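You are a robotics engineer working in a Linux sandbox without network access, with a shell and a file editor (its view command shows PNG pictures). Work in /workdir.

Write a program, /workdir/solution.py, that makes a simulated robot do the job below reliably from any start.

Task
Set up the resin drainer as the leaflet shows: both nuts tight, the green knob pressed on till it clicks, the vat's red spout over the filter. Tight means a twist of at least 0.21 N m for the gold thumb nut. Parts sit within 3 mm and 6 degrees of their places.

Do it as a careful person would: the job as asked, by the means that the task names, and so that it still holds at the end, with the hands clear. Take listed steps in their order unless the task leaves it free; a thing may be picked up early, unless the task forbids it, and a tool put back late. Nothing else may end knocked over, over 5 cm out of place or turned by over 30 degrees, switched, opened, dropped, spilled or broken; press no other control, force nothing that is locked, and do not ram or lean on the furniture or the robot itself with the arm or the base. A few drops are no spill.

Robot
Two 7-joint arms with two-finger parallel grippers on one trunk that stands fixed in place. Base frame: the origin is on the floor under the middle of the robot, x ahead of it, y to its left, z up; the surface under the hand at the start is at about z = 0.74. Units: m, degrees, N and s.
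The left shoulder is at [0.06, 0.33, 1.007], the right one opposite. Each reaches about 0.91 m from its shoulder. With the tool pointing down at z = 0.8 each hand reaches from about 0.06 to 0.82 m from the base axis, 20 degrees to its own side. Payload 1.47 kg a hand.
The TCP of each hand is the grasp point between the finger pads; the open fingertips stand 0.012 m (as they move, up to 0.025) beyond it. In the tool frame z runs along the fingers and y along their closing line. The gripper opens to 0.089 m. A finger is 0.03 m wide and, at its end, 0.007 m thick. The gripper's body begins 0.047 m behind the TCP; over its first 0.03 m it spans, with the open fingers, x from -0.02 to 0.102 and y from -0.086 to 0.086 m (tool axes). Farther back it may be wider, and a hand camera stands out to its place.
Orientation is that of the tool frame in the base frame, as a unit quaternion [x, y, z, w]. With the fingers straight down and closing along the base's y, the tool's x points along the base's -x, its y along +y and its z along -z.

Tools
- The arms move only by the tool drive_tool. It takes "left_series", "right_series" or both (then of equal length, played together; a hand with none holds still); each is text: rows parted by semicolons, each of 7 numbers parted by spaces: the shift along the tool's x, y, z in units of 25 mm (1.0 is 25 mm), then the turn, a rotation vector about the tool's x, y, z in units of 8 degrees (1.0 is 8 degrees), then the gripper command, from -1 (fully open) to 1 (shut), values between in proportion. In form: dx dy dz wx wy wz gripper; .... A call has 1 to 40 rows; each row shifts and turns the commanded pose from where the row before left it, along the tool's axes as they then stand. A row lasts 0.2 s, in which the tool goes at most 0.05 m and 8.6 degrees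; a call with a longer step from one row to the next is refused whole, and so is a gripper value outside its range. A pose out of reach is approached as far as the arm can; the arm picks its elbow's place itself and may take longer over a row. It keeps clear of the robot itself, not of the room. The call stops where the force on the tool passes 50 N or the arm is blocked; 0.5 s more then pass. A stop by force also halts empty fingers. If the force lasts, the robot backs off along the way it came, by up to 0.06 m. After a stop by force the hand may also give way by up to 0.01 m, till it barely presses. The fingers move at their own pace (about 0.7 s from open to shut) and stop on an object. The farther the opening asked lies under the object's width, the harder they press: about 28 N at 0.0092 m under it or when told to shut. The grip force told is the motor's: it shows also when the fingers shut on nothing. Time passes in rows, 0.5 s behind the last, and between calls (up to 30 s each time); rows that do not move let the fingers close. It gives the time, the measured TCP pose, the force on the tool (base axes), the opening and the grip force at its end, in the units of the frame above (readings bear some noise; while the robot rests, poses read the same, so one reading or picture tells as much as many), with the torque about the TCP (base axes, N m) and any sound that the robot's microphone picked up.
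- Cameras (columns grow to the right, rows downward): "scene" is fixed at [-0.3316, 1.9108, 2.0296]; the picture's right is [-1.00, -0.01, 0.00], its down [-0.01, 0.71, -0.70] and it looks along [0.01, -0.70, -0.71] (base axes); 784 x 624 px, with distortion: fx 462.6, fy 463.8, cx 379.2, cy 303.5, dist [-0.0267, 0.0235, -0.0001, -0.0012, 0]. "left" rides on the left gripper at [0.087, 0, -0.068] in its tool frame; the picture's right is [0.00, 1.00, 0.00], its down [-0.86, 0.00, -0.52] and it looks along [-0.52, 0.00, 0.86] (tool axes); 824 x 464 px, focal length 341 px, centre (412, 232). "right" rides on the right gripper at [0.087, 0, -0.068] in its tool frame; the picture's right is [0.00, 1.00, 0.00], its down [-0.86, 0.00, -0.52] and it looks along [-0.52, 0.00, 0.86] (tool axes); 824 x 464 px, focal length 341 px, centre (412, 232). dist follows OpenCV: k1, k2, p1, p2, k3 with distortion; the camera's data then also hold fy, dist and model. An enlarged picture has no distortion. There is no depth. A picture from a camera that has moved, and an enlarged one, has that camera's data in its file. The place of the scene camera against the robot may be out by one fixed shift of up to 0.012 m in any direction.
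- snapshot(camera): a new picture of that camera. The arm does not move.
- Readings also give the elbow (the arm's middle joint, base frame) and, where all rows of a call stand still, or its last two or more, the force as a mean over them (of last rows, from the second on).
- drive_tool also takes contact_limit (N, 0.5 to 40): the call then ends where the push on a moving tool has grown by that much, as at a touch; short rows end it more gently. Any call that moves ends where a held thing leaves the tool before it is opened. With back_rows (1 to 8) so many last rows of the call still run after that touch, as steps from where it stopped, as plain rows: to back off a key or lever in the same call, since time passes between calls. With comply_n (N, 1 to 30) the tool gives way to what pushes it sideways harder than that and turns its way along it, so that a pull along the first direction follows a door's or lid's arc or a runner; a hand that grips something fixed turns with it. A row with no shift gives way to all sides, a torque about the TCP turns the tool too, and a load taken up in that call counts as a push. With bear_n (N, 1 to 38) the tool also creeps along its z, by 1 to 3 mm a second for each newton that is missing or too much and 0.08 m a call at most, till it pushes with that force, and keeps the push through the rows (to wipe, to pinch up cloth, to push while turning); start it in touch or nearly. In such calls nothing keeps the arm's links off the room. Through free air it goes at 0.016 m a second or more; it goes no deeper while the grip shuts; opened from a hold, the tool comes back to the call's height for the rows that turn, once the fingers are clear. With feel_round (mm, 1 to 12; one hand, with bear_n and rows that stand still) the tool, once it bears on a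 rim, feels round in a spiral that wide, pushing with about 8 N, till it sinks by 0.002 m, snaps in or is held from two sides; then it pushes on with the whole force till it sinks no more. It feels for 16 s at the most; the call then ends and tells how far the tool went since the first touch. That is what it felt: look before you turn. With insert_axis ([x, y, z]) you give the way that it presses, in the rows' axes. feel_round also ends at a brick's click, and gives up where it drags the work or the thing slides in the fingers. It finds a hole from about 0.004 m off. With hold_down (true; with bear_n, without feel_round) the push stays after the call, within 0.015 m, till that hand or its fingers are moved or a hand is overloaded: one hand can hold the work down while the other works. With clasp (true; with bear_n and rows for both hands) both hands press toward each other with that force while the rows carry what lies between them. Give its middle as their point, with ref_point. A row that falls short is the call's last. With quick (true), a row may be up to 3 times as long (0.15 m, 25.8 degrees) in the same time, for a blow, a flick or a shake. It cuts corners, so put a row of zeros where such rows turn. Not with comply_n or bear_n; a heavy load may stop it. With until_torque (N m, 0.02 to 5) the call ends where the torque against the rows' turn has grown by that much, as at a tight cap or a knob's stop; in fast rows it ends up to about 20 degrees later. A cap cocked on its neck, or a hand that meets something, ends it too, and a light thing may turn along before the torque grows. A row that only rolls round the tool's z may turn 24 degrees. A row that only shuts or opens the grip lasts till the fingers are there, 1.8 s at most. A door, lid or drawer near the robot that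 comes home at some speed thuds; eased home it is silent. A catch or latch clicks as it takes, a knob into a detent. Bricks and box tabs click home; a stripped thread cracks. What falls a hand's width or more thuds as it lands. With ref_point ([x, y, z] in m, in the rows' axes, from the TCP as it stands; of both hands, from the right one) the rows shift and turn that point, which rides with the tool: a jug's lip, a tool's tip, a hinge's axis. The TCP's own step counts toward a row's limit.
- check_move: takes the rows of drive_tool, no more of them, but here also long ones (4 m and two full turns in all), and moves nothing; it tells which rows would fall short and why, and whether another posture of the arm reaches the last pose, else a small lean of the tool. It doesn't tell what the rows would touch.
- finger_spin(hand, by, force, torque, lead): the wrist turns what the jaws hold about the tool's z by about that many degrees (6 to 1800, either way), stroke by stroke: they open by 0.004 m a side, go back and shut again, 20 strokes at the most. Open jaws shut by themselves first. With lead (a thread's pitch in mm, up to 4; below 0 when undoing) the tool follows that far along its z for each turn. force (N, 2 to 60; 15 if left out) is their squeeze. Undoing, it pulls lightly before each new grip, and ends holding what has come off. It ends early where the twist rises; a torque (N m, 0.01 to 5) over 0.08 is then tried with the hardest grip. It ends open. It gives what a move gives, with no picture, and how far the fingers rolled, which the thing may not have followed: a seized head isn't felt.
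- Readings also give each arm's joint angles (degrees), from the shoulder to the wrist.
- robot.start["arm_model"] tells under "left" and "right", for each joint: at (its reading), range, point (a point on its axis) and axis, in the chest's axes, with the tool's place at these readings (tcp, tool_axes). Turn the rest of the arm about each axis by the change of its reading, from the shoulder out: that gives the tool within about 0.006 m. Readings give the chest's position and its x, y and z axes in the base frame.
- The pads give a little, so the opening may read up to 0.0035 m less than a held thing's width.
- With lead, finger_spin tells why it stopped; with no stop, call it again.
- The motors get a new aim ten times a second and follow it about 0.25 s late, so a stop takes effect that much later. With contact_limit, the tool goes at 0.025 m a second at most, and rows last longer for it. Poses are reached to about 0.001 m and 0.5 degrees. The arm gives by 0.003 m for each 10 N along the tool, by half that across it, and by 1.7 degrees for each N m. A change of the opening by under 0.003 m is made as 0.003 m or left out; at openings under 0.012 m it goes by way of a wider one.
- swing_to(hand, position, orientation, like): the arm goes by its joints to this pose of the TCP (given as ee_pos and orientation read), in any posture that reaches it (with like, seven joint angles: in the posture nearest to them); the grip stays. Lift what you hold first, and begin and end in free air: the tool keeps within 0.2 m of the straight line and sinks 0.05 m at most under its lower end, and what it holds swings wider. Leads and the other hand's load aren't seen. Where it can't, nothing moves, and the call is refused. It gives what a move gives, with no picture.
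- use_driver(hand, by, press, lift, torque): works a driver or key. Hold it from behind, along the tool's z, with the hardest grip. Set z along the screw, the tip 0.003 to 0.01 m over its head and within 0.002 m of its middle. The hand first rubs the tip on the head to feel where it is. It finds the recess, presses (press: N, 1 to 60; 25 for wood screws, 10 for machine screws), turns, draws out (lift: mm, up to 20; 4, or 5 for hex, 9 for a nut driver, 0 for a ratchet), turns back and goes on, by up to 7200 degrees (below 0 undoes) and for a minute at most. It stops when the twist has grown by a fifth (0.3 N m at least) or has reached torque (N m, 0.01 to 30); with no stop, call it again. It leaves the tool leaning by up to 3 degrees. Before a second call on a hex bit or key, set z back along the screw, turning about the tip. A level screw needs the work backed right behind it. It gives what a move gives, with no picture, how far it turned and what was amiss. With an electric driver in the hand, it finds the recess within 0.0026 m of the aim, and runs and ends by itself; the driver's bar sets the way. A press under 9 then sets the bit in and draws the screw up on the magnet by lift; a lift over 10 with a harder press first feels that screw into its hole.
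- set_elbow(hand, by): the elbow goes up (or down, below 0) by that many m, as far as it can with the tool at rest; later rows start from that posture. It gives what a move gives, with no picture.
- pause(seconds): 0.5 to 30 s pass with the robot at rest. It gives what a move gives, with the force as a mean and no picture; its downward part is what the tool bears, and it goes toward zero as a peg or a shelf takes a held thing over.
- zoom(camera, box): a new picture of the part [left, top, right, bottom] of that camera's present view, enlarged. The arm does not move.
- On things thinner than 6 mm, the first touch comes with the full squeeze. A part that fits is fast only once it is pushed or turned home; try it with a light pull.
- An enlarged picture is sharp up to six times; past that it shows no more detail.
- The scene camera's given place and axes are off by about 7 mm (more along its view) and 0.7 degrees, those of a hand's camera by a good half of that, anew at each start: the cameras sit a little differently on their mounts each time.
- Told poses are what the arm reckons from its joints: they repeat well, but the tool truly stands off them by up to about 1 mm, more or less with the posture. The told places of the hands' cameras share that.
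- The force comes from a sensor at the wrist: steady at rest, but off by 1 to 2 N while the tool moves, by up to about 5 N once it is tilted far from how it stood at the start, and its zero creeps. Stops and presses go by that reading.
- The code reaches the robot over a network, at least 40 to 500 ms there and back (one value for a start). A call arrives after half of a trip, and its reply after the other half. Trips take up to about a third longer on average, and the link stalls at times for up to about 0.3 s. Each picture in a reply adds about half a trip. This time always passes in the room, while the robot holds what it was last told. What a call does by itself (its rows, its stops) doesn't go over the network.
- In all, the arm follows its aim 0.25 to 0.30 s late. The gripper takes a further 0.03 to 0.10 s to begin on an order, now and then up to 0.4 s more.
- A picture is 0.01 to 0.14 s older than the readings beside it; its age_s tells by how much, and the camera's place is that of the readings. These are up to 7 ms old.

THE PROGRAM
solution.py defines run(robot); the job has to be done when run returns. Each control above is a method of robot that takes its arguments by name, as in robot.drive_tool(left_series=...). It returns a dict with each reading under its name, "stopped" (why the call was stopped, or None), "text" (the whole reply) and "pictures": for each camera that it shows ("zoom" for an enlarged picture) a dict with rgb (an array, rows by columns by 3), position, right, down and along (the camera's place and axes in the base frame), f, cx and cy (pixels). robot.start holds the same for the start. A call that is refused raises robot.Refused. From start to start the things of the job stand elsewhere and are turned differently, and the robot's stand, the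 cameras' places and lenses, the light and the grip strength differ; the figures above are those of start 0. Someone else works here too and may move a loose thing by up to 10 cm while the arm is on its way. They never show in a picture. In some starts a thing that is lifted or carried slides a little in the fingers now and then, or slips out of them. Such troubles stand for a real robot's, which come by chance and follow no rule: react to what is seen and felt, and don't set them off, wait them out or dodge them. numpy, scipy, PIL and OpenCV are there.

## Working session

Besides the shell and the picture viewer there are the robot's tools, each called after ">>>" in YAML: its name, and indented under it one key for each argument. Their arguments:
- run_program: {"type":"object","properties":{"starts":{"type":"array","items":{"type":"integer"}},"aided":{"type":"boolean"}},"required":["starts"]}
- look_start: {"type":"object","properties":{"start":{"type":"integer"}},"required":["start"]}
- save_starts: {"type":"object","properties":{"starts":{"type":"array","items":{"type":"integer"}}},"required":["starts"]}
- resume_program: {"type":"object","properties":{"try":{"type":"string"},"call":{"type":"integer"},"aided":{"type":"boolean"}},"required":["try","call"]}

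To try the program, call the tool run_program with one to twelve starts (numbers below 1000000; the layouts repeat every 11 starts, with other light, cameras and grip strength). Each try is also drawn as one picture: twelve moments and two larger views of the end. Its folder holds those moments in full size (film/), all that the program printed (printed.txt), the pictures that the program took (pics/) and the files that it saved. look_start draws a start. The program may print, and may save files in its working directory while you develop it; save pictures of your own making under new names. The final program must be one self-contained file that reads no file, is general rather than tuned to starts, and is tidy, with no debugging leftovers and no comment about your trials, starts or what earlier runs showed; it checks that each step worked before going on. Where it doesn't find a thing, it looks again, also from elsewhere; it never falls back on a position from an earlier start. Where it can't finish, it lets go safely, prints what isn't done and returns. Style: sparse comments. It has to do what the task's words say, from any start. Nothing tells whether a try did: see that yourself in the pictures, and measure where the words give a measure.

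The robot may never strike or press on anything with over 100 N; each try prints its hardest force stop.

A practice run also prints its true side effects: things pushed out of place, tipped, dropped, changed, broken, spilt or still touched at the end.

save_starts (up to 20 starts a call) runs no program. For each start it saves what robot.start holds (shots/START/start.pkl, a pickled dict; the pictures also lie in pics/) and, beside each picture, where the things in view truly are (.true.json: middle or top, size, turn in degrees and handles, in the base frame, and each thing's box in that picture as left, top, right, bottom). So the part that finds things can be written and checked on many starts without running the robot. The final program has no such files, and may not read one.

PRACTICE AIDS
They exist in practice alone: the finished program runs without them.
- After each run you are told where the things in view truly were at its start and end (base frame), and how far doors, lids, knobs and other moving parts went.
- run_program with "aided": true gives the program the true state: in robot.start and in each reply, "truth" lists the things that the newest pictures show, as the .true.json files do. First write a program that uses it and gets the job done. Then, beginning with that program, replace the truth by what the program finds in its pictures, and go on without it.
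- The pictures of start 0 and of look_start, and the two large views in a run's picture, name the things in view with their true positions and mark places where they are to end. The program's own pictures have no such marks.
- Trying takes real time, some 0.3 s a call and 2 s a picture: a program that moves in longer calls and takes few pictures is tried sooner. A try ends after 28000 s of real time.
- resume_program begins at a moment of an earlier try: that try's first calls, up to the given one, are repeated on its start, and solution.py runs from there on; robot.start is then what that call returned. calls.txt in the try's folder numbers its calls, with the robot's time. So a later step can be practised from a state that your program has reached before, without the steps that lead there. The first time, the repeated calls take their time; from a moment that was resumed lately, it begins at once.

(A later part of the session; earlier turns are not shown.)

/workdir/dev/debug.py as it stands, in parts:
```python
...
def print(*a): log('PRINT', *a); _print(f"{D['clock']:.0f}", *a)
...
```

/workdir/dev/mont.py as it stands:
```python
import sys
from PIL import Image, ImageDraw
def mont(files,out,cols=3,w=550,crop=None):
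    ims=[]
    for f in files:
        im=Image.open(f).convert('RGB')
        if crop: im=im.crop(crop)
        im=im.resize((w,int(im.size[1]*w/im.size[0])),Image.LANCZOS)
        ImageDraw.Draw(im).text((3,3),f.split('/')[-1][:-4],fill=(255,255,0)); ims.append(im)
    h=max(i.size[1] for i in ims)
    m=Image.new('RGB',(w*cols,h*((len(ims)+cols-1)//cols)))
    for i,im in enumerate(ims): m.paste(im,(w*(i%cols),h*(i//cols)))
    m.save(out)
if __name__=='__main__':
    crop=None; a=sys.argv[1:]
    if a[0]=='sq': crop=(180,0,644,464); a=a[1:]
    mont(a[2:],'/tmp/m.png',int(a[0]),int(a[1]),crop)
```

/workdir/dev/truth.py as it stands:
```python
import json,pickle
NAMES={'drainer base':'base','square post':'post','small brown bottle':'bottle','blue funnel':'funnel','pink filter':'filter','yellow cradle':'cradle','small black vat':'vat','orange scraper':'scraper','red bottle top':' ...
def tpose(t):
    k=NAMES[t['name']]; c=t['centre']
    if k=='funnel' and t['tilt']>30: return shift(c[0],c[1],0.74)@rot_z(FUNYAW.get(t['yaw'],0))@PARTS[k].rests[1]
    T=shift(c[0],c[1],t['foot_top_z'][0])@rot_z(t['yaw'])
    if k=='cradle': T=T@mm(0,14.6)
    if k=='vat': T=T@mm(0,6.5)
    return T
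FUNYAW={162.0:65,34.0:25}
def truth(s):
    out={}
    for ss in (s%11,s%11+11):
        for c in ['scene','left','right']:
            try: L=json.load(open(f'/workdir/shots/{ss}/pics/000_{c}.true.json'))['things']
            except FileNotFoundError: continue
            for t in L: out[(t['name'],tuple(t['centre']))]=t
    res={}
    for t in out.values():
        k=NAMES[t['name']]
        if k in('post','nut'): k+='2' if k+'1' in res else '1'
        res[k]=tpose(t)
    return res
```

```bash
cd /workdir && cat src/f_clear.py src/g_plan.py src/h_rig.py
```

```text
# ---------------------------------------------------------------- clearance

def gripper_balls(opening):
    """Balls (x, y, z, radius) round the gripper in the tool frame, with the margin each needs."""
    w, tip = opening * 500, fingertip(opening) * 1000
    knee = np.array([np.interp(w, (0, 13.5, 29, 44.5), v) for v in ((41, 54, 66, 76), (-48, -52, -62, -73))])
    balls = [(x, y, z, 29) for x in (-4, 12) for y in (-28, 0, 28) for z in (-72,)]
    balls += [(0, y, z, 44) for y in (-16, 16) for z in (-100, -130)]
    balls += [(-42, 0, -103, 27), (50, 0, -112, 22), (70, 0, -100, 20), (90, 0, -86, 29)]
    for s in (1, -1):
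        balls += [(x, s * (w + 3.5), tip - 3.5, 5) for x in (-11.5, -4, 4, 11.5)]
        balls += [(x, s * (w + 6.5), tip - z, 8.5) for x in (-9, 0, 9) for z in (15, 26, 37)]
        for t in (0, 1 / 3, 2 / 3, 1):
            y, z = (1 - t) * np.array([w + 8, tip - 50]) + t * knee
            balls.append((0, s * y, z, 15))
        balls.append((0, s * (knee[0] + 35) / 2, knee[1] / 2 - 45, 18))
    return np.array(balls) / 1000


ARM_BALLS = [np.array(balls) / 1000 for balls in (
    [(0, 0, 110, 80), (10, 0, 200, 75), (52, 0, 293, 95)],
    [(-55, 0, 50, 80), (-77, 0, 130, 65), (-77, 0, 200, 65), (-77, 0, 270, 75), (-77, 0, 342, 80)],
    [(-45, 0, 0, 65), (-76, 0, -25, 55), (-76, 0, 30, 55), (-76, 0, 80, 50)])]


def carried(poses, balls):
    """The balls, put at each of the poses."""
    centres = apply(poses, balls[:, :3])
    return np.concatenate([centres, np.broadcast_to(balls[:, 3:], centres.shape[:-1] + (1,))], -1)


def arm_balls(links):
    return np.concatenate([carried(link, balls) for link, balls in zip(links, ARM_BALLS)], -2)


def ball_gaps(a, b):
    """Least gap between two sets of balls, for each leading index."""
    d = np.linalg.norm(a[..., :, None, :3] - b[..., None, :, :3], axis=-1)
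    return (d - a[..., :, None, 3] - b[..., None, :, 3]).min((-1, -2))


class Obstacle:
    FAR = 0.04

    def __init__(self, solids, pose=np.eye(4)):
        self.solids = [(inverse(pose @ at), size) for at, size in solids]
        signs = np.array(np.meshgrid(*[(-1, 1)] * 3)).reshape(3, -1).T
        corners = np.concatenate([apply(pose @ at, signs * size[:3]) for at, size in solids])
        self.low, self.high = corners.min(0) - self.FAR, corners.max(0) + self.FAR

    def gaps(self, balls):
        """Least gap to each set of balls (sets by balls by 4), up to FAR."""
        near = np.ones(balls.shape[:2], bool)
        for k in range(3):
            near &= (balls[..., k] + balls[..., 3] > self.low[k]) & (balls[..., k] - balls[..., 3] < self.high[k])
        out = np.full(near.shape, self.FAR)
        near_balls = balls[near]
        least = np.full(len(near_balls), self.FAR)
        for into, size in self.solids if len(near_balls) else ():
            x, y, z = (np.abs(apply(into, near_balls[:, :3])) - size[:3] + [size[3], size[3], 0]).T
            side = np.hypot(np.maximum(x, 0), np.maximum(y, 0)) + np.minimum(np.maximum(x, y), 0) - size[3]
            d = np.hypot(np.maximum(side, 0), np.maximum(z, 0)) + np.minimum(np.maximum(side, z), 0)
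            least = np.minimum(least, d - near_balls[:, 3])
        out[near] = least
        return out.min(1)


def trunk(chains):
    """The robot's own stand."""
    solids = [drum(90, 0, 1420, (-50, 0)), box(300, 200, 1350, 1650, (0, 0)), box(260, 860, 560, 760, (30, 0))]
    return Obstacle(solids + [drum(80, 700, 1080, chain.shoulder[:2] * 1000) for chain in chains])
# ---------------------------------------------------------------- planning

HOME = np.array([15.0, -25.0, 0.0, 120.0, 0.0, 80.0, 0.0])


class Stroke:
    """A straight move to or from a working pose, with the jaws' opening and what they hold or lie round."""

    def __init__(self, world=(0, 0, 0), back=0.0, opening=WIDEST, load=None, around=None, cost=0.0):
        self.world, self.back, self.opening = np.array(world, float), back, opening
        self.load, self.around, self.cost = load, around, cost

    def poses(self, working, share):
        return shift(*self.world * share) @ working @ shift(0, 0, -self.back * share)

    def shares(self, step):
        return np.linspace(0, 1, int((np.linalg.norm(self.world) + self.back) / step) + 2)


class Way:
    """How one hand comes to a working pose and leaves it."""

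    def __init__(self, hand, index, pose, come, go, joints, cost, blockers):
        self.hand, self.index, self.pose, self.come, self.go = hand, index, pose, come, go
        self.joints, self.cost, self.blockers = joints, cost, blockers
        self.grip = None


class Planner:
    """Plans for one hand among the things as they stand now."""

    def __init__(self, rig, hand, room, poses, mate=None):
        self.hand, self.chain, self.now = hand, rig.chain[hand], rig.joints(hand)
        self.things = {name: Obstacle(part(name).solids, pose) for name, pose in poses.items()}
        self.things["room"] = Obstacle(room)
        self.trunk = trunk(rig.chain.values())
        self.mate = rig.balls(other(hand), mate, 3)

    def gaps(self, balls, skip=()):
        return {name: thing.gaps(balls) for name, thing in self.things.items() if name not in skip}

    def touching(self, name, pose, within):
        return [known for known, gap in self.gaps(skin_balls(name, pose)[None], [name]).items() if gap[0] < within]

    def own_gap(self, arm, hand):
        """Gap of an arm and its hand to the rest of the robot."""
        both = np.concatenate([arm[:, 1:], hand], 1)
        return np.minimum.reduce([self.trunk.gaps(both), ball_gaps(both, self.mate) - 0.02,
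                                  ball_gaps(hand, arm[:, :5])])

    def hand_gaps(self, poses, stroke, work, touched):
        """Gaps of the gripper and its load along a stroke; the fingers may reach round the work."""
        along = np.stack([stroke.poses(poses, share) for share in stroke.shares(0.012)], 1)
        balls = gripper_balls(stroke.opening)
        gaps = self.gaps(carried(along, balls).reshape(len(poses), -1, 4), [work])
        if stroke.load is not None:
            swept = carried(along[:, ::2], stroke.load).reshape(len(poses), -1, 4)
            for name, gap in self.gaps(swept, ["room", work, *touched]).items():
                gaps[name] = np.minimum(gaps[name], gap)
        elif stroke.around:
            slim = balls * [1, 1, 1, 0.5] + [0, 0, 0, 0.0035]
            local = carried(stroke.around.pose @ inverse(poses)[:, None] @ along, slim)
            gaps[work] = Obstacle(part(work).solids).gaps(local.reshape(len(poses), -1, 4))
        return gaps

    def posture_cost(self, q, travel):
        elbow = self.chain.links(q)[1][:, 2, 3] - self.chain.shoulder[2]
        return (np.maximum(0, 30 - self.chain.room(q)) / 25 + np.maximum(0, 55 - q[:, 3]) / 30
                + np.maximum(0, 0.1 - elbow) * 4 + np.abs(q - HOME)[:, :6].sum(1) / 700
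                + travel * np.abs(q - self.now).max(1) / 250)

    def way(self, poses, come, go, work=None, touched=(), movable=(), travel=1.0, costs=0.0):
        """The best way to one of the poses, or None. Things in movable may stand in it, at a price."""
        def price(gaps):
            total = np.zeros(len(next(iter(gaps.values()))))
            for name, gap in gaps.items():
                total += np.where(gap < 0, 4.0 if name in movable else np.inf, 0)
            near = [gap for name, gap in gaps.items() if name not in ("room", work, *touched)]
            return total + np.clip(1 - np.min(near, axis=0, initial=1) / 0.015, 0, 1)

        index = np.flatnonzero(np.linalg.norm(poses[:, :3, 3] - self.chain.shoulder, axis=1) < 0.91)
        if not len(index):
            return None
        inward, outward = (self.hand_gaps(poses[index], stroke, work, touched) for stroke in (come, go))
        gaps = {name: np.minimum(inward.get(name, 1), outward.get(name, 1)) for name in {*inward, *outward}}
        cost = price(gaps) + (np.zeros(len(poses)) + costs)[index]
        free = np.flatnonzero(np.isfinite(cost))
        if not len(free):
            return None
        k, q = self.chain.solve(poses[index[free]], step=7.0, margin=10.0)
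        k = free[k]
        cost = cost[k] + self.posture_cost(q, travel)
        order = np.argsort(cost)
        for batch in np.split(order, [40, 200, 800, 2400])[:4]:
            if not len(batch):
                break
            working, total = poses[index[k[batch]]], cost[batch]
            arms, ends, sound = [], [], np.ones(len(batch), bool)
            for stroke in (come, go):
                at = q[batch]
                for share in stroke.shares(0.03):
                    at, left = self.chain.follow(at, stroke.poses(working, share), 3 if share else 0)
                    links = self.chain.links(at)
                    arms.append(arm_balls(links))
                    sound &= (left < 5e-4) & (self.chain.room(at) > 8) & (at[:, 3] > 29)
                    sound &= self.own_gap(arms[-1], carried(links[3], gripper_balls(stroke.opening)[:14])) > 0.005
                ends.append(at)
            arm_gaps = {name: gap - 0.004 for name, gap in self.gaps(np.concatenate(arms, 1)).items()}
            total = np.where(sound, total + price(arm_gaps), np.inf)
            best = total.argmin()
            if np.isfinite(total[best]):
                j = k[batch[best]]
                blockers = {name for name in movable if name in gaps and min(gaps[name][j], arm_gaps[name][best]) < 0}
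                return Way(self.hand, index[j], working[best], come, go, ends[0][best],
                           total[best] + come.cost + go.cost, blockers)
        return None

    def sweep(self, centre, grip, work):
        """The way to where the hand can turn a gripped thing farthest clockwise about the upright, and that angle."""
        step, stroke = 7.5, Stroke(back=0.05, opening=grip.loose, around=grip)
        poses = centre @ rot_z(-np.arange(0, 360, step)) @ grip.pose
        free = np.min(list(self.hand_gaps(poses, stroke, work, ()).values()), axis=0) > -0.0005
        k, q = self.chain.solve(poses, step=7.0, margin=13.0)
        k, q = k[free[k]], q[free[k]]
        alive, at, sweeps = np.arange(len(k)), q.copy(), np.zeros(len(k))
        for count in range(45):
            index, left = (k[alive] + count) % len(poses), 0.0
            if grip.tilt:
                at, left = self.chain.follow(at, poses[index], 2)
            else:
                at[:, 6] += step * self.chain.sign[6] * (count > 0)
            sound = free[index] & (left < 5e-4) & (self.chain.room(at) > 12) & (at[:, 3] > 36)
            if count % 3 == 0 and sound.any():
                links = self.chain.links(at)
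                sound &= self.own_gap(arm_balls(links), carried(links[3], gripper_balls(grip.loose)[:14])) > 0.005
                sound &= np.min(list(self.gaps(arm_balls(links)).values()), axis=0) > 0.004
            alive, at = alive[sound], at[sound]
            sweeps[alive] = count * step
            if not len(alive):
                break
        if not len(k) or sweeps.max() < 40:
            return None, 0
        cost = self.posture_cost(q, 0.5)
        for j in np.argsort(cost + 300 / np.maximum(sweeps, 1))[:20]:
            at, left = q[j:j + 1], 0.0
            for share in stroke.shares(0.02):
                at, left = self.chain.follow(at, stroke.poses(poses[k[j:j + 1]], share), 3)
            if left[0] < 5e-4 and self.chain.room(at[0]) > 8 and sweeps[j] >= 40:
                return Way(self.hand, k[j], poses[k[j]], stroke, stroke, at[0], cost[j], set()), sweeps[j]
        return None, 0

    def clearance(self, q, opening, load):
        """Least gap of the whole arm at each posture, with room for the load to slide down."""
        links = self.chain.links(q)
        arm, hand = arm_balls(links), carried(links[3], gripper_balls(opening))
        if load is not None:
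            hand = np.concatenate([hand, carried(links[3], load[::2]), carried(mm(z=-25) @ links[3], load[1::2])], 1)
        own = self.own_gap(arm, np.concatenate([hand[:, :14], hand[:, 14::6]], 1))
        return np.minimum(np.min(list(self.gaps(np.concatenate([arm, hand], 1)).values()), axis=0), own + 0.02)

    def route(self, goal, opening, load, seed=0):
        """Postures that lead to goal along free straight lines in joint space, or None."""
        ends = np.array([self.now, goal])
        end_tools, end_gaps = self.chain.tool(ends), self.clearance(ends, opening, load)

        def free(a, b):
            q = a + (b - a) * np.linspace(0, 1, int(np.linalg.norm(b - a) / 1.2) + 2)[:, None]
            for some in (q[::8], q):
                tools = self.chain.tool(some)[:, :3, 3]
                away = np.linalg.norm(tools[:, None] - end_tools[:, :3, 3], axis=2)
                needed = np.minimum(0.028, (np.minimum(end_gaps, 0.012) - 0.002 + 0.15 * away).min(1))
                if (self.clearance(some, opening, load) < needed).any():
                    return False
            return True

        rng, nodes, known = np.random.default_rng(seed), ends, {}
        for level in range(7):
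            if level:
                more = self.detours(ends, end_tools, level, rng)
                nodes = np.concatenate([nodes, more[self.clearance(more, opening, load) > 0.028]])
            length = np.abs(nodes[:, None] - nodes).max(2) + 0.3 * np.linalg.norm(nodes[:, None] - nodes, axis=2) + 45
            for _ in range(40):
                for (i, j), good in known.items():
                    length[i, j] = length[j, i] = length[i, j] if good else np.inf
                before = dijkstra(length, indices=1, return_predecessors=True)[1]
                if before[0] < 0:
                    break
                path = [0]
                while path[-1] != 1:
                    path.append(before[path[-1]])
                for leg in zip(path, path[1:]):
                    if leg not in known:
                        known[leg] = free(*nodes[list(leg)])
                    if not known[leg]:
                        break
                else:
                    return nodes[path[1:]]
        return None

    def detours(self, ends, tools, level, rng):
        """Postures to go by: the ends raised and drawn in, then more and more scattered ones."""
        share = rng.random((12 * level, 1))
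        q = np.concatenate([np.repeat(ends, 8, axis=0), ends[0] * (1 - share) + ends[1] * share])
        q[16:] += rng.normal(0, 8 * (level - 1), q[16:].shape)
        start = self.chain.tool(q)
        inward = unit((self.chain.shoulder - start[:, :3, 3]) * [1, 1, 0])
        step = inward * rng.uniform(0, 0.07 * level, (len(q), 1)) + Z * rng.uniform(0.03, 0.2, (len(q), 1))
        step[16:, 2] = np.maximum(0, BENCH + rng.uniform(0.25, 0.5, len(q) - 16) - start[16:, 2, 3])
        for share in np.linspace(0.25, 1, 4):
            q = self.chain.follow(q, shift(*step.T * share) @ start, 2)[0]
        return q[(self.chain.room(q) > 10) & (q[:, 3] > 35)]
# ---------------------------------------------------------------- the robot

class Rig:
    """The robot's calls, in terms of poses."""

    def __init__(self, robot):
        self.robot, self.state = robot, dict(robot.start)
        chest = frame(self.state["chest position"], np.array(self.state["chest axes"]).T)
        self.chain = {hand: Chain(self.state["arm_model"][hand], chest) for hand in HANDS}
        self.lens = {hand: Lens() for hand in HANDS}
        self.asked = {hand: self.opening(hand) for hand in HANDS}
        self.heard, self.last = "", {}

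    def call(self, name, **arguments):
        try:
            reply = getattr(self.robot, name)(**arguments)
        except self.robot.Refused as refusal:
            raise Trouble(f"{name} was refused: {refusal}") from None
        self.state.update(reply)
        self.heard += str(reply.get("heard") or "")
        return reply

    def tool(self, hand):
        return frame(self.state[hand + "_ee_pos"], Rotation.from_quat(self.state[hand + "_orientation"]).as_matrix())

    def joints(self, hand):
        return np.array(self.state[hand + "_joint angles"], float)

    def opening(self, hand):
        return float(self.state[hand + "_opening"])

    def force(self, hand):
        return np.array(self.state[hand + "_ft_force"], float)

    def twist_about(self, hand, centre):
        """The torque on the tool about the upright through a point."""
        return self.state[hand + "_moment"][2] + np.cross(self.tool(hand)[:3, 3] - centre, self.force(hand))[2]

    def clicked(self):
        return "snap" in self.heard or "click" in self.heard

    def balls(self, hand, joints=None, every=1):
        links = self.chain[hand].links(self.joints(hand) if joints is None else joints)
        return np.concatenate([arm_balls(links), carried(links[3], gripper_balls(WIDEST)[::every])])

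    def view(self, hand, picture):
        return View(picture, self.lens[hand], self.tool(hand), self.opening(hand), self.balls(other(hand)))

    def snapshot(self, hand):
        self.last[hand] = self.view(hand, self.call("snapshot", camera=hand)["pictures"][hand])
        return self.last[hand]

    def zoom(self, hand, point, half):
        """An enlarged picture of what lies within half (m) of a point, in the view that the hand has now."""
        last = self.last[hand]
        uv, depth = last.project(apply(last.tool @ inverse(self.tool(hand)), point[None])[0])
        size = np.clip(half * last.f / depth, last.size[1] / 11, last.size[1] / 2) * last.size / last.size[1]
        centre = np.clip(uv, size, last.size - size)
        box = [int(v) for v in (*centre - size, *centre + size)]
        return self.view(hand, self.call("zoom", camera=hand, box=box)["pictures"]["zoom"])

    def rows(self, hand, steps, **options):
        """Play (shift, turn) steps, given along the tool's axes."""
        grip = np.clip(1 - 2 * self.asked[hand] / WIDEST, -1, 1)
        text = ";".join(" ".join(f"{v:.4f}" for v in (*step[:3] / 0.025, *np.degrees(step[3:]) / 8, grip))
                        for step in np.asarray(steps, float))
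        return self.call("drive_tool", **{hand + "_series": text}, **options)

    def drive(self, hand, *goals, speed=0.1, rest=0, **options):
        """Straight lines through the goals."""
        here, steps = self.tool(hand), []
        for goal in goals:
            turn = turn_between(here, goal)
            count = int(max(apart(here, goal) / (0.2 * speed), np.degrees(np.linalg.norm(turn)) / 5)) + 1
            for k in range(count):
                along = blend(here, goal, k / count)[:3, :3].T @ (goal[:3, 3] - here[:3, 3])
                steps.append(np.concatenate([along, turn]) / count)
            here = goal
        steps += [np.zeros(6)] * rest
        for first in range(0, len(steps), 40):
            reply = self.rows(hand, steps[first:first + 40], **options)
            if reply["stopped"]:
                break
        return reply

    def circle(self, hand, centre, degrees, rise, step=None, **options):
        """Turn the tool about the upright through centre. Tells how far it went, and whether it was stopped."""
        start = self.tool(hand)
        upright = lean(start) > 177 and np.linalg.norm(start[:2, 3] - centre[:2]) < 0.003
        count = int(abs(degrees) / (step or (7 if not upright else 13 if options else 22))) + 1
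        batch = 10 if options and not upright else 40
        if upright:
            row = np.array([0, 0, -rise, 0, 0, -np.radians(degrees)]) / count
        else:
            move = inverse(start) @ shift(*centre + Z * rise / count) @ rot_z(degrees / count) @ shift(*-centre) @ start
            row = np.concatenate([move[:3, 3], turn_between(np.eye(4), move)])
        for first in range(0, count, batch):
            stopped = self.rows(hand, [row] * min(batch, count - first), **options)["stopped"]
            if stopped:
                break
        went = heading(self.tool(hand) @ inverse(start))
        return degrees / 2 + wrap(went - degrees / 2), bool(stopped)

    def jaws(self, hand, opening):
        self.asked[hand] = min(opening, WIDEST)
        return self.rows(hand, np.zeros((1, 6)))

    def swing(self, hand, goal):
        """To a posture, in legs short enough for the arm to keep to the line in joint space."""
        chain, start = self.chain[hand], self.joints(hand)
        path = chain.tool(start + (goal - start) * np.linspace(0, 1, 21)[:, None])[:, :3, 3]
        line = path[0] + (path[-1] - path[0]) * np.linspace(0, 1, 21)[:, None]
        if np.linalg.norm(path - line, axis=1).max() > 0.14 or path[:, 2].min() < min(path[[0, -1], 2]) - 0.03:
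            self.swing(hand, (start + goal) / 2)
            return self.swing(hand, goal)
        pose = chain.tool(goal)
        reply = self.call("swing_to", hand=hand, position=pose[:3, 3].tolist(), like=goal.tolist(),
                          orientation=Rotation.from_matrix(pose[:3, :3]).as_quat().tolist())
        if reply["stopped"]:
            raise Trouble(f"the {hand} arm stopped: {reply['stopped']}")
        return reply
```

```bash
cd /workdir && cat dev/debug.py dev/load.py dev/t_held.py dev/lg.py dev/ed.py; ls runs | tail -15; df -h /workdir | tail -1
```

```text
import pickle, time, traceback, functools, json
np.set_printoptions(precision=2, suppress=True, linewidth=220)
LOG = open('log.txt', 'a'); D = dict(clock=0, n=0, pic=0, depth=0, job=None, truth=[], t0=time.time())
_print = print
def log(*a): _print(f"{D['clock']:6.1f}", ' ' * D['depth'], *a, file=LOG, flush=True)
def print(*a): log('PRINT', *a); _print(f"{D['clock']:.0f}", *a)
NAMES = {'drainer base':'base','square post':'post','small brown bottle':'bottle','blue funnel':'funnel','pink filter':'filter','yellow cradle':'cradle','small black vat':'vat','orange scraper':'scraper','red bottle top':'cap','wooden spindle':'spindle','short paper roll':'roll','gold thumb nut':'nut','green knob':'knob','wooden parts block':'block','leaflet':'leaflet'}
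def vs_truth(name, pose):
    p = apply(pose, part(name).mesh.points); c = middle(name, pose)
    ts = [t for t in D['truth'] if NAMES.get(t['name']) == kind(name)]
    if not ts: return ''
    t = min(ts, key=lambda t: np.linalg.norm(np.array(t['centre']) - c))
    return f"T{((c - t['centre']) * 1000).round(1)} tilt {lean(pose):.1f}/{t['tilt']}" + ('' if part(name).round else f" yaw {wrap(heading(pose) - t['yaw'], 360 / part(name).symmetry):.1f}")
def dd(a, b, name):
    return f"d{((middle(name, b) - middle(name, a)) * 1000).round(1)} {np.degrees(np.linalg.norm(turn_between(a, b))):.1f}deg"
_call = Rig.call
def call(self, name, **k):
    r = _call(self, name, **k); D['clock'] = r.get('clock', D['clock']); D['n'] += 1
    if 'truth' in r and r.get('pictures'): D['truth'] = r['truth']
    h = k.get('hand') or k.get('camera') or ('left' if 'left_series' in k else 'right')
    if name not in ('snapshot', 'zoom'):
        rows = k.get(h + '_series', '').count(';') + 1; o = {a: b for a, b in k.items() if a in ('contact_limit', 'until_torque')}
        log(f"#{D['n']}", name[:5], h[0], rows if name == 'drive_tool' else '', o or '', 'p', (np.array(r[h + '_ee_pos']) * 1000).round(1), 'F', r[h + '_ft_force'], 'M', r[h + '_moment'], 'w', round(r[h + '_opening'] * 1000, 1), r[h + '_grasp_force'],
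            'q', np.array(r[h + '_joint angles']).round().astype(int).tolist() if name == 'swing_to' or 'until_torque' in k else '', ('STOP ' + r['stopped'][:110]) if r.get('stopped') else '', ('HEARD ' + str(r['heard'])) if r.get('heard') else '')
    return r
Rig.call = call
_view = Rig.view
def view(self, hand, picture):
    v = _view(self, hand, picture); D['pic'] += 1; v.id, v.hand, v.opening, v.call = D['pic'], hand, self.opening(hand), D['n']; return v
Rig.view = view
def keep(v, tag):
    j = D['job']; bodies = j.world.bodies('leaflet') + v.screens[1:]
    im = np.clip(v.rgb * 1.25, 0, 255).astype('u1')
    for i, (m, p) in enumerate(bodies):
        if v.faces(m, p):
            o = Outline(v, m, p, bodies[:i] + bodies[i + 1:], 90)
            for u in v.project(apply(p, o.local))[0]: cv2.circle(im, (int(round(u[0])), int(round(u[1]))), 1, (255, 255, 0) if i >= len(j.world.bodies('leaflet')) else (0, 255, 255), -1)
    cv2.imwrite(f'v{v.id:03d}_{tag}.jpg', im[..., ::-1], [1, 85])
    pickle.dump(dict(call=v.call, told=v.told, f=v.f, centre=v.centre, hand=v.hand, tool=v.tool, opening=v.opening, arm=v.arm, mount=v.lens.mount, green=v.lens.green, poses=dict(j.world.poses), placed=set(j.world.placed), on=dict(j.world.on), low=j.world.low, high=j.world.high,
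                     held=j.held and (j.held.name, j.held.pose, part(j.held.name).grips.index(j.held.grip)), gripped=j.held and j.held.gripped, truth=D['truth'], joints={h: j.rig.joints(h) for h in HANDS}), open(f'v{v.id:03d}.pkl', 'wb'))
def trace(cls, name, before=None, after=None):
    f = getattr(cls, name)
    def g(self, *a, **k):
        if isinstance(self, Worker): D['job'] = self
        if before: log('>', name, before(self, *a, **k)); D['depth'] += 1
        t = time.process_time()
        try: r = f(self, *a, **k)
        finally:
            if before: D['depth'] -= 1
        if after:
            s = after(self, r, *a, **k)
            if s is not None: log('<', name, s, f'[{time.process_time() - t:.0f}s]' if time.process_time() - t > 2 else '')
        return r
    setattr(cls, name, g)
def desc(t): return 'None' if not t else f"{t.name} {t.pick.hand[0]} g{part(t.name).grips.index(t.pick.grip)}({t.pick.grip.tilt}) {t.pick.cost:.1f}+{t.put.cost:.1f}={t.cost:.1f} {sorted(t.blockers) or ''} to {t.goal[:2, 3].round(3)}"
for n in ('install', 'set_aside', 'screw', 'search'): trace(Job, n, lambda s, name, *a, **k: '==== ' + name)
for n in ('press_knob', 'put_away', 'insert', 'set_down', 'finish', 'release', 'abandon'): trace(Job, n, lambda s, *a, **k: '==')
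trace(Job, 'fetch', lambda s, t, *a: desc(t))
trace(Job, 'survey', lambda s: '', lambda s, r: (sorted(s.world.lost), [np.r_[l.mount[:3, 3] * 1000, np.degrees(turn_between(np.eye(4), l.mount))].round(1).tolist() for l in s.rig.lens.values()], s.world.low, s.world.high))
trace(Job, 'lower', None, lambda s, r, goal, *a: f"height {r * 1000:.1f} off {((s.rig.tool(s.held.hand) @ s.held.pose - goal)[:2, 3] * 1000).round(1)}")
trace(Job, 'tighten', None, lambda s, r, *a: r)
trace(Job, 'confirm', None, lambda s, r, hand, name: f"{name} seat {dd(s.world.seat(name), s.world.poses[name], name)}")
trace(Tactics, 'wrench', None, lambda s, r, name: r[0] and (r[0].hand, r[0].grip.tilt, r[1]))
trace(World, 'find', None, lambda s, r, name, *a, **k: f"{name} {r:.2f} " + (f"{middle(name, s.poses[name]).round(3)} on {s.on.get(name)} {vs_truth(name, s.poses[name])}" if name in s.poses else ''))
trace(Rig, 'circle', None, lambda s, r, h, c, *a, **k: f"{r[0]:.1f} {r[1]} twist {s.twist_about(h, c):.3f}")
_sup = Guess.support; _tint = tint
def support(self, *a): r = _sup(self, *a); D.setdefault('sup', []).append(round(float(r), 2)); D['npts'] = sum(len(o.local) for o in self.outlines); return r
def tint(*a): D['tint'] = r = _tint(*a); return r
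Guess.support = support
_evi = Guess.evidence
def evidence(self): r = _evi(self); D.setdefault('ev', []).append(round(float(r))); return r
Guess.evidence = evidence
trace(World, 'turn_round', None, lambda s, r, name, v: f"{name} FLIP {D['ev'][-2:]} {vs_truth(name, s.poses[name])}" if r else None)
_refit = World.refit
def refit(self, name, views, slack=None):
    a = self.poses[name]; D['sup'] = []; r = _refit(self, name, views, slack)
    if r is not None or slack: log(' refit', f'v{views[0].id}', name, bool(r) if r is not None else r, D['sup'], D.get('npts'), 'tint %.2f %.2f %d' % D['tint'], dd(a, self.poses[name], name), vs_truth(name, self.poses[name]))
    return r
World.refit = refit
_fh = Worker.fit_held
def fit_held(self, views, felt=0.0):
    h = self.held; a = h.pose; g = h.gripped; D['ev'] = []; _fh(self, views, felt); view = views[0]
    log(' held', f'v{view.id}', h.name, D['ev'][-4:], 'SLID' * (g is not h.gripped), f'felt {felt * 1000:.0f}' if felt else '', dd(a, h.pose, h.name), vs_truth(h.name, view.tool @ h.pose))
Worker.fit_held = fit_held
_pic = Worker.picture
def flush():
    for x in D.get('last') or (): keep(*x)
    D['last'] = None
def picture(self, hand, close=None, felt=0.0):
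    flush(); v = _pic(self, hand, close, felt); D['last'] = [(x, (self.held.name if self.held else 'look') + '_z' * i) for i, x in enumerate(v)]; return v
Worker.picture = picture
_call2 = Rig.call
def call2(self, name, **k):
    flush(); return _call2(self, name, **k)
Rig.call = call2
_run = run
def run(robot):
    try: _run(robot)
    except Exception:
        log(traceback.format_exc()); _print('CRASH', traceback.format_exc()[-300:])
    finally: log('real', round(time.time() - D['t0']), 'cpu', round(time.process_time()), 'calls', D['n'], 'pics', D['pic'])

_gone = World.gone
def gone(self, name, views):
    r = _gone(self, name, views)
    if r or (name in BRIGHT and D['tint'][2] >= 15 and D['tint'][0] < 0.4): log(' GONE' if r else ' faint', f'v{views[0].id}', name, 'tint %.2f %.2f %d' % D['tint'])
    return r
World.gone = gone
_search = Rig.snapshot
def snapshot(self, hand):
    v = _search(self, hand); j = D['job']
    if j.world.lost and j.world.poses: keep(v, 'search')
    return v
Rig.snapshot = snapshot

_route = Planner.route
def route(self, goal, opening, load, seed=0):
    r = _route(self, goal, opening, load, seed)
    if r is None:
        ends = np.array([self.now, goal]); log('NOROUTE', self.hand, ends.round().tolist(), self.clearance(ends, opening, load) * 1000, self.chain.tool(ends)[:, :3, 3].tolist())
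        D['nr'] = D.get('nr', 0) + 1; pickle.dump((self.hand, ends, opening, load, dict(D['job'].world.poses), D['job'].world.room(), self.mate), open(f"noroute{D['nr']}.pkl", 'wb'))
    return r
Planner.route = route
import glob,sys,pickle,time
for _f in sorted(glob.glob('/workdir/src/[a-y]_*.py')): exec(compile(open(_f).read(),_f,'exec'))
np.set_printoptions(precision=3,suppress=True,linewidth=170)
def savei(n,im): cv2.imwrite(n,np.ascontiguousarray(im[...,::-1]))
def start(s): return pickle.load(open(f'/workdir/shots/{s}/start.pkl','rb'))
exec(open('/workdir/dev/truth.py').read())
L0={h:Lens() for h in HANDS}
def lview(f,lens=None):
    d=pickle.load(open(f,'rb')); t=d['told']
    if lens is None:
        lens=Lens(); lens.mount=d['mount']; lens.green=d.get('green',np.log(np.array([95,125,100.])).astype('f4'))
    v=View(dict(rgb=d['rgb'],position=t[:3,3],right=t[:3,0],down=t[:3,1],along=t[:3,2],f=d['f'],cx=d['centre'][0]+.5,cy=d['centre'][1]+.5),lens,d['tool'],d['opening'],d.get('arm',np.zeros((0,4)))); v.hand=d['hand']; v.opening=d['opening']
    return v
def overlay(v,bodies,box=None,k=3,gain=1.4):
    box=box or (0,0,824,464); im=cv2.resize(np.clip(v.rgb[box[1]:box[3],box[0]:box[2]]*gain,0,255).astype('u1'),None,fx=k,fy=k,interpolation=cv2.INTER_CUBIC)
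    for i,(m,p) in enumerate(bodies):
        o=Outline(v,m,p,bodies[:i]+bodies[i+1:],150)
        for u in (v.project(apply(p,o.local))[0]-box[:2]+.5)*k-.5: cv2.circle(im,(int(round(u[0])),int(round(u[1]))),1 if k>1.2 else 0,(255,255,0) if i%2 else (0,255,255),-1)
    return im
def tposes(L):
    res={}
    for t in L:
        k=NAMES[t['name']]
        if k in('post','nut'): k+='2' if k+'1' in res else '1'
        res[k]=tpose(t)
    return res
def survey(s,run='011'):
    d=pickle.load(open(f'/workdir/runs/{run}_start{s}/survey.pkl','rb')); lens={h:Lens() for h in HANDS}; vs=[]; seen={}
    for v in d['views']:
        h=v['hand']; st=v['state']
        vs.append(View(v['pic'],lens[h],frame(st[h+'_ee_pos'],Rotation.from_quat(st[h+'_orientation']).as_matrix()),st[h+'_opening'],armb(d['start'],st,other(h)))); vs[-1].hand=h
        for t in st.get('truth',[]): seen[(t['name'],tuple(np.round(np.array(t['centre'])*50)))]=t
    return vs,tposes(seen.values())
CC=dict(bench=(0,90,0),blue=(0,0,255),lime=(120,255,0),pink=(255,100,255),red=(255,0,0),orange=(255,128,0),yellow=(255,255,0),wood=(170,120,70),grey=(128,128,128))
def classes(v):
    im=sum(v.colour([n])[...,None]*np.array(c) for n,c in CC.items())
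    k=v.colour(['black'])[...,None]; w=v.colour(['white'])[...,None]
    return (im*(1-k)*(1-w)+255*w).astype('u1')

def armb(s0,st,h):
    chest=frame(s0["chest position"], np.array(s0["chest axes"]).T); links=Chain(s0['arm_model'][h],chest).links(st[h+'_joint angles'])
    return np.concatenate([arm_balls(links),carried(links[3],gripper_balls(WIDEST))])

def rview(run,k):
    """view k of a run like '013_4'; .d holds the state after it was used"""
    folder=f"/workdir/runs/{run.replace('_','_start')}"; f=glob.glob(f'{folder}/v{k:03d}.pkl')
    if not f: return None
    d=pickle.load(open(f[0],'rb')); t=d['told']
    allp=sorted((x for x in glob.glob(f"{folder}/pics/*.png") if 'scene' not in x),key=lambda x:(int(x.split('/')[-1].split('_')[0]),x)); g=[allp[k-1]]
    assert np.abs(np.array(json.load(open(g[0][:-3]+'json'))['position'])-t[:3,3]).max()<5e-4,(run,k)
    lens=Lens(); lens.mount=d['mount']; lens.green=d['green']
    v=View(dict(rgb=cv2.imread(g[0])[...,::-1].copy(),position=t[:3,3],right=t[:3,0],down=t[:3,1],along=t[:3,2],f=d['f'],cx=d['centre'][0]+.5,cy=d['centre'][1]+.5),lens,d['tool'],d['opening'],d['arm'])
    v.hand,v.opening,v.d,v.k,v.run=d['hand'],d['opening'],d,k,run; v.zoomed=d['f']>360
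    return v
def rmeta(run):
    return {int(f[-7:-4]):pickle.load(open(f,'rb')) for f in sorted(glob.glob(f"/workdir/runs/{run.replace('_','_start')}/v*.pkl"))}
def true_of(d,name,near):
    ts=[t for t in d['truth'] if NAMES.get(t['name'])==kind(name)]
    return min(ts,key=lambda t:np.linalg.norm(np.array(t['centre'])-near)) if ts else None
def rsurvey(run,n=9):
    folder=f"/workdir/runs/{run.replace('_','_start')}"; lens={h:Lens() for h in HANDS}; vs=[]
    allp=sorted((x for x in glob.glob(f"{folder}/pics/*.png") if 'scene' not in x),key=lambda x:(int(x.split('/')[-1].split('_')[0]),x))
    M=rmeta(run); n=min(M)-1
    mount={d['hand']:inverse(d['tool'])@d['told'] for d in M.values()}
    for f in allp[:n]:
        j=json.load(open(f[:-3]+'json')); h=f.split('_')[-1][:-4]; pic=dict(j,rgb=cv2.imread(f)[...,::-1].copy())
        cam=frame(j['position'],np.column_stack([j['right'],j['down'],j['along']])); tool=cam@inverse(mount[h]); tool[:3,:3]=Rotation.from_matrix(tool[:3,:3]).as_matrix()
        v=View(pic,lens[h],tool,WIDEST,np.zeros((0,4))); v.hand=h; vs.append(v)
    return vs
exec(open('/workdir/dev/load.py').read())
import copy, collections
np.set_printoptions(precision=1)
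if '-nc' in sys.argv: BRIGHT=()
rng=np.random.default_rng(1)
def moved(v,tool):
    w=copy.copy(v); c=tool@inverse(v.tool); w.told=c@v.told; w.tool=tool; w.screens=[(m,c@p) for m,p in v.screens]; w.arm=v.arm[:0]; return w
EV=[]; _ev=Guess.evidence
def ev(self): r=_ev(self); EV.append(round(r)); return r
Guess.evidence=ev
R=collections.defaultdict(lambda: dict(n=0,false=[],jump=[],rec=[],bad=[]))
only=[a for a in sys.argv[1:] if a[0].isalpha()]
for run in [a for a in sys.argv[1:] if a[0].isdigit()]:
    h=None; M=rmeta(run)
    for k,d in M.items():
        if not d['held']: h=None; continue
        n,p,g=d['held']
        if d['f']>360 or only and kind(n) not in only or (run=='024_18' and k>111): continue
        t=true_of(d,n,d['tool'][:3,3])
        if h is None or h.name!=n: h=Hold(n,d['hand'],None,d['gripped'],d['opening'],d['tool']@d['gripped'],None); cnt=0; prev=None
        cnt+=1
        c=t and apply(inverse(d['tool']),np.array([t['centre']]))[0]
        real=t is not None and np.linalg.norm(c-middle(n,h.pose))>0.008
        if cnt>(9 if '-q' in sys.argv else 5) and not real: continue
        v=rview(run,k); views=[v]
        if k+1 in M and M[k+1]['f']>360: views.append(rview(run,k+1))
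        w=Worker.__new__(Worker); w.world=World(); w.world.poses=d['poses']
        before=copy.copy(h); w.held=h; w.fit_held(views); r=R[kind(n)]; r['n']+=1
        e=(middle(n,h.pose)-c)*1000 if t else np.zeros(3)
        if h.gripped is not before.gripped or real: r['false'].append((run,k,'REAL' if real else '',((h.pose-before.pose)[:3,3]*1000).round().astype(int).tolist(),e.round().astype(int).tolist(),'was',((middle(n,before.pose)-c)*1000).round().astype(int).tolist() if t else '',EV[-3:-1]))
        elif cnt>2: r['jump'].append(np.linalg.norm((h.pose-before.pose)[:3,3])*1000)
        if cnt in (2,3) and not real and '-q' not in sys.argv:
            for i in range(2):
                s=rng.uniform(0.005,0.032); w.held=b=copy.copy(before); sl=shift(*-b.down*s); b.pose=sl@b.pose; b.gripped=sl@b.gripped; w.fit_held(views)
                e=np.linalg.norm((b.pose-h.pose)[:3,3])*1000; r['rec'].append(e)
                if e>3: r['bad'].append((run[4:],k,round(s*1000),round(e)))
for n,r in R.items():
    print(f"{n:8s} n {r['n']:3d} jump {np.percentile(r['jump'] or [0],[50,90,100])} left {np.percentile(r['rec'] or [0],[50,90,100])} {len(r['bad'])}/{len(r['rec'])} {r['bad']}"+''.join(f'\n     {x}' for x in r['false']))
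import sys,re
# brief view of a log: lg.py FILE [from to] ; -a all lines
a=[x for x in sys.argv[1:] if x[0]!='-']; full='-a' in sys.argv
lo,hi=(float(a[1]),float(a[2])) if len(a)>2 else (0,1e9)
f=a[0] if a[0].endswith('txt') else f'/workdir/runs/{a[0].replace("_","_start")}/log.txt'
for l in open(f):
    l=l.rstrip()
    try: t=float(l[:6])
    except: print(l); continue
    if not lo<=t<=hi: continue
    l=re.sub(r' +',' ',l); l=re.sub(r'STOP stopped in row (\d+) \(\w+ hand\): (the force on the tool changed|the torque).*?(HEARD|$)',r'STOP\1 \3',l); l=l.replace("{'contact_limit': ",'{').replace(' tilt 0.0/0','').replace(', ',' ').replace(' q ',' ')
    if '-m' not in sys.argv: l=re.sub(r' M \[.*?\]','',l)
    if full: print(l[:190]); continue
    show=any(k in l for k in ('PRINT','< lower','< confirm','< tighten','HEARD','> fetch','< wrench','> search','real ','GONE','faint','SLID','felt','FLIP','NOROUTE','< find'))
    m=re.search(r'(refit|held) v\d+ (\w+) (\w+ )?\[([-\d. ]*)\]',l)
    if m:
        s=[float(x) for x in m[4].split()]
        T=re.search(r'T\[(.*?)\]',l); T=max(abs(float(x)) for x in T[1].split()) if T else 0
        if m[1]=='refit' and (m[3]!='True ' or s[0]<0.5): show=True
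        if m[1]=='held':
            d=max(abs(float(x)) for x in re.search(r' d\[(.*?)\]',l)[1].split())
            show=d>1.5
        if T>3.2 and '-t' in sys.argv: show=True
    if '< find' in l and t<40 and '-f' not in sys.argv: show=False
    if show: print(l[:170])
def sub(f,a,b,n=1):
    import glob
    f=glob.glob(f'/workdir/src/{f}_*.py')[0]; s=open(f).read(); assert s.count(a)>=1,(f,a); open(f,'w').write(s.replace(a,b,n))
024_start18
024_start19
024_start20
024_start21
025_start22
025_start23
025_start24
025_start25
025_start26
025_start27
025_start28
025_start29
025_start30
025_start31
025_start32
/dev/vda        252G  5.1G   77G   7% /
```

```bash
cd /workdir && for f in runs/0{1[3-9],2[0-5]}_start*/log.txt; do grep -H -B1 -A0 "left the tool" $f 2>/dev/null | grep "left the tool" | sed -E 's/ +/ /g; s/F \[.*STOP/STOP/; s/runs\///; s/\/log.txt//' | cut -c1-150; grep -H "slipped" $f 2>/dev/null | sed -E 's/ +/ /g; s/runs\///; s/\/log.txt//' | cut -c1-120; done; ls runs | wc -l; ls runs | sed 's/_start.*//' | uniq -c | tr '\n' ' '
```

```text
024_start15: 907.7 #498 drive l 7 p [668.2 455.5 949.9] STOP stopped in row 7 (left hand): the held thing left the tool; the commanded pose is now the
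024_start15: 912.3 #501 swing l p [ 664.8 314.7 1004.9] STOP stopped (left hand): the held thing left the tool; the commanded pose is now the measured
024_start15: 912.3 PRINT the left arm stopped: stopped (left hand): the held thing left the tool; the commanded pose is now the measured one; trying a
024_start15: 907.7 PRINT the post has slipped out of the fingers; trying again
024_start18: 289.1 #181 drive l 7 p [675. 450.5 835. ] STOP stopped in row 7 (left hand): the held thing left the tool; the commanded pose is now the 
024_start18: 420.8 #277 swing l p [664. 149.8 953.1] STOP stopped (left hand): the held thing left the tool; the commanded pose is now the measured on
024_start18: 420.8 PRINT the left arm stopped: stopped (left hand): the held thing left the tool; the commanded pose is now the measured one; trying a
024_start18: 289.1 PRINT the filter has slipped out of the fingers; trying again
024_start18: 422.8 PRINT the post has slipped out of the fingers; trying again
024_start19: 499.6 #343 drive r 7 p [ 666.4 -493.1 802.4] STOP stopped in row 5 (right hand): the held thing left the tool; the commanded pose is now 
024_start19: 499.6 PRINT the nut has slipped out of the fingers; trying again
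024_start20: 685.7 #483 drive r 7 p [ 718.9 -325.9 811.4] STOP stopped in row 6 (right hand): the held thing left the tool; the commanded pose is now 
024_start20: 685.7 PRINT the vat has slipped out of the fingers; trying again
025_start23: 941.4 #539 drive r 7 p [ 667.8 -628.1 803.6] STOP stopped in row 5 (right hand): the held thing left the tool; the commanded pose is now 
025_start23: 944.8 PRINT the nut has slipped out of the fingers; trying again
025_start26: 687.2 #415 drive l 7 p [416.2 429.1 812.2] STOP stopped in row 5 (left hand): the held thing left the tool; the commanded pose is now the
025_start26: 691.5 PRINT the knob has slipped out of the fingers; trying again
025_start27: 86.0 #46 swing l p [597.9 102.3 837.2] STOP stopped (left hand): the held thing left the tool; the commanded pose is now the measured one
025_start27: 89.4 PRINT the cap has slipped out of the fingers; trying again
025_start30: 603.4 #406 swing r p [ 614.9 -363.3 945.6] STOP stopped (right hand): the held thing left the tool; the commanded pose is now the measure
025_start30: 606.8 PRINT the nut has slipped out of the fingers; trying again
60
      1 002       1 003       1 004       1 005       1 006       1 007       1 008       1 009       1 010      11 011       4 012       4 013       1 014       1 015       1 016       1 017       1 018       1 019       1 020       1 021       1 022       1 023      11 024      11 025 
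```

```bash
cd /workdir && python3 dev/mont.py 2 700 runs/025_start27/v020*.jpg runs/025_start27/v021*.jpg runs/025_start30/v144*.jpg runs/025_start30/v146*.jpg && ls runs/025_start27 | head -20; cat dev/truth.py; python3 - <<'E'
import pickle
d=pickle.load(open('/workdir/runs/025_start27/v020.pkl','rb'))
for t in d['truth'][:3]: print(t)
E
```

```text
calls.txt
film
film.png
log.txt
pics
printed.txt
solution.py
v010.pkl
v010_look.jpg
v011.pkl
v011_look.jpg
v012.pkl
v012_look.jpg
v013.pkl
v013_post2.jpg
v014.pkl
v014_post2.jpg
v015.pkl
v015_look.jpg
v016.pkl
import json,pickle
NAMES={'drainer base':'base','square post':'post','small brown bottle':'bottle','blue funnel':'funnel','pink filter':'filter','yellow cradle':'cradle','small black vat':'vat','orange scraper':'scraper','red bottle top':'cap','wooden spindle':'spindle','short paper roll':'roll','gold thumb nut':'nut','green knob':'knob','wooden parts block':'block','leaflet':'leaflet'}
def tpose(t):
    k=NAMES[t['name']]; c=t['centre']
    if k=='funnel' and t['tilt']>30: return shift(c[0],c[1],0.74)@rot_z(FUNYAW.get(t['yaw'],0))@PARTS[k].rests[1]
    T=shift(c[0],c[1],t['foot_top_z'][0])@rot_z(t['yaw'])
    if k=='cradle': T=T@mm(0,14.6)
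    if k=='vat': T=T@mm(0,6.5)
    return T
FUNYAW={162.0:65,34.0:25}
def truth(s):
    out={}
    for ss in (s%11,s%11+11):
        for c in ['scene','left','right']:
            try: L=json.load(open(f'/workdir/shots/{ss}/pics/000_{c}.true.json'))['things']
            except FileNotFoundError: continue
            for t in L: out[(t['name'],tuple(t['centre']))]=t
    res={}
    for t in out.values():
        k=NAMES[t['name']]
        if k in('post','nut'): k+='2' if k+'1' in res else '1'
        res[k]=tpose(t)
    return res
{'name': 'drainer base', 'centre': [0.653, 0.051, 0.761], 'size': [0.28, 0.16, 0.042], 'yaw': -90.0, 'tilt': 0, 'foot_top_z': [0.74, 0.782]}
{'name': 'square post', 'centre': [0.684, 0.45, 0.837], 'size': [0.02, 0.02, 0.183], 'yaw': -92.0, 'tilt': 0, 'foot_top_z': [0.746, 0.929]}
{'name': 'square post', 'centre': [0.409, -0.362, 0.831], 'size': [0.02, 0.02, 0.183], 'yaw': 180.0, 'tilt': 0, 'foot_top_z': [0.74, 0.923]}
```

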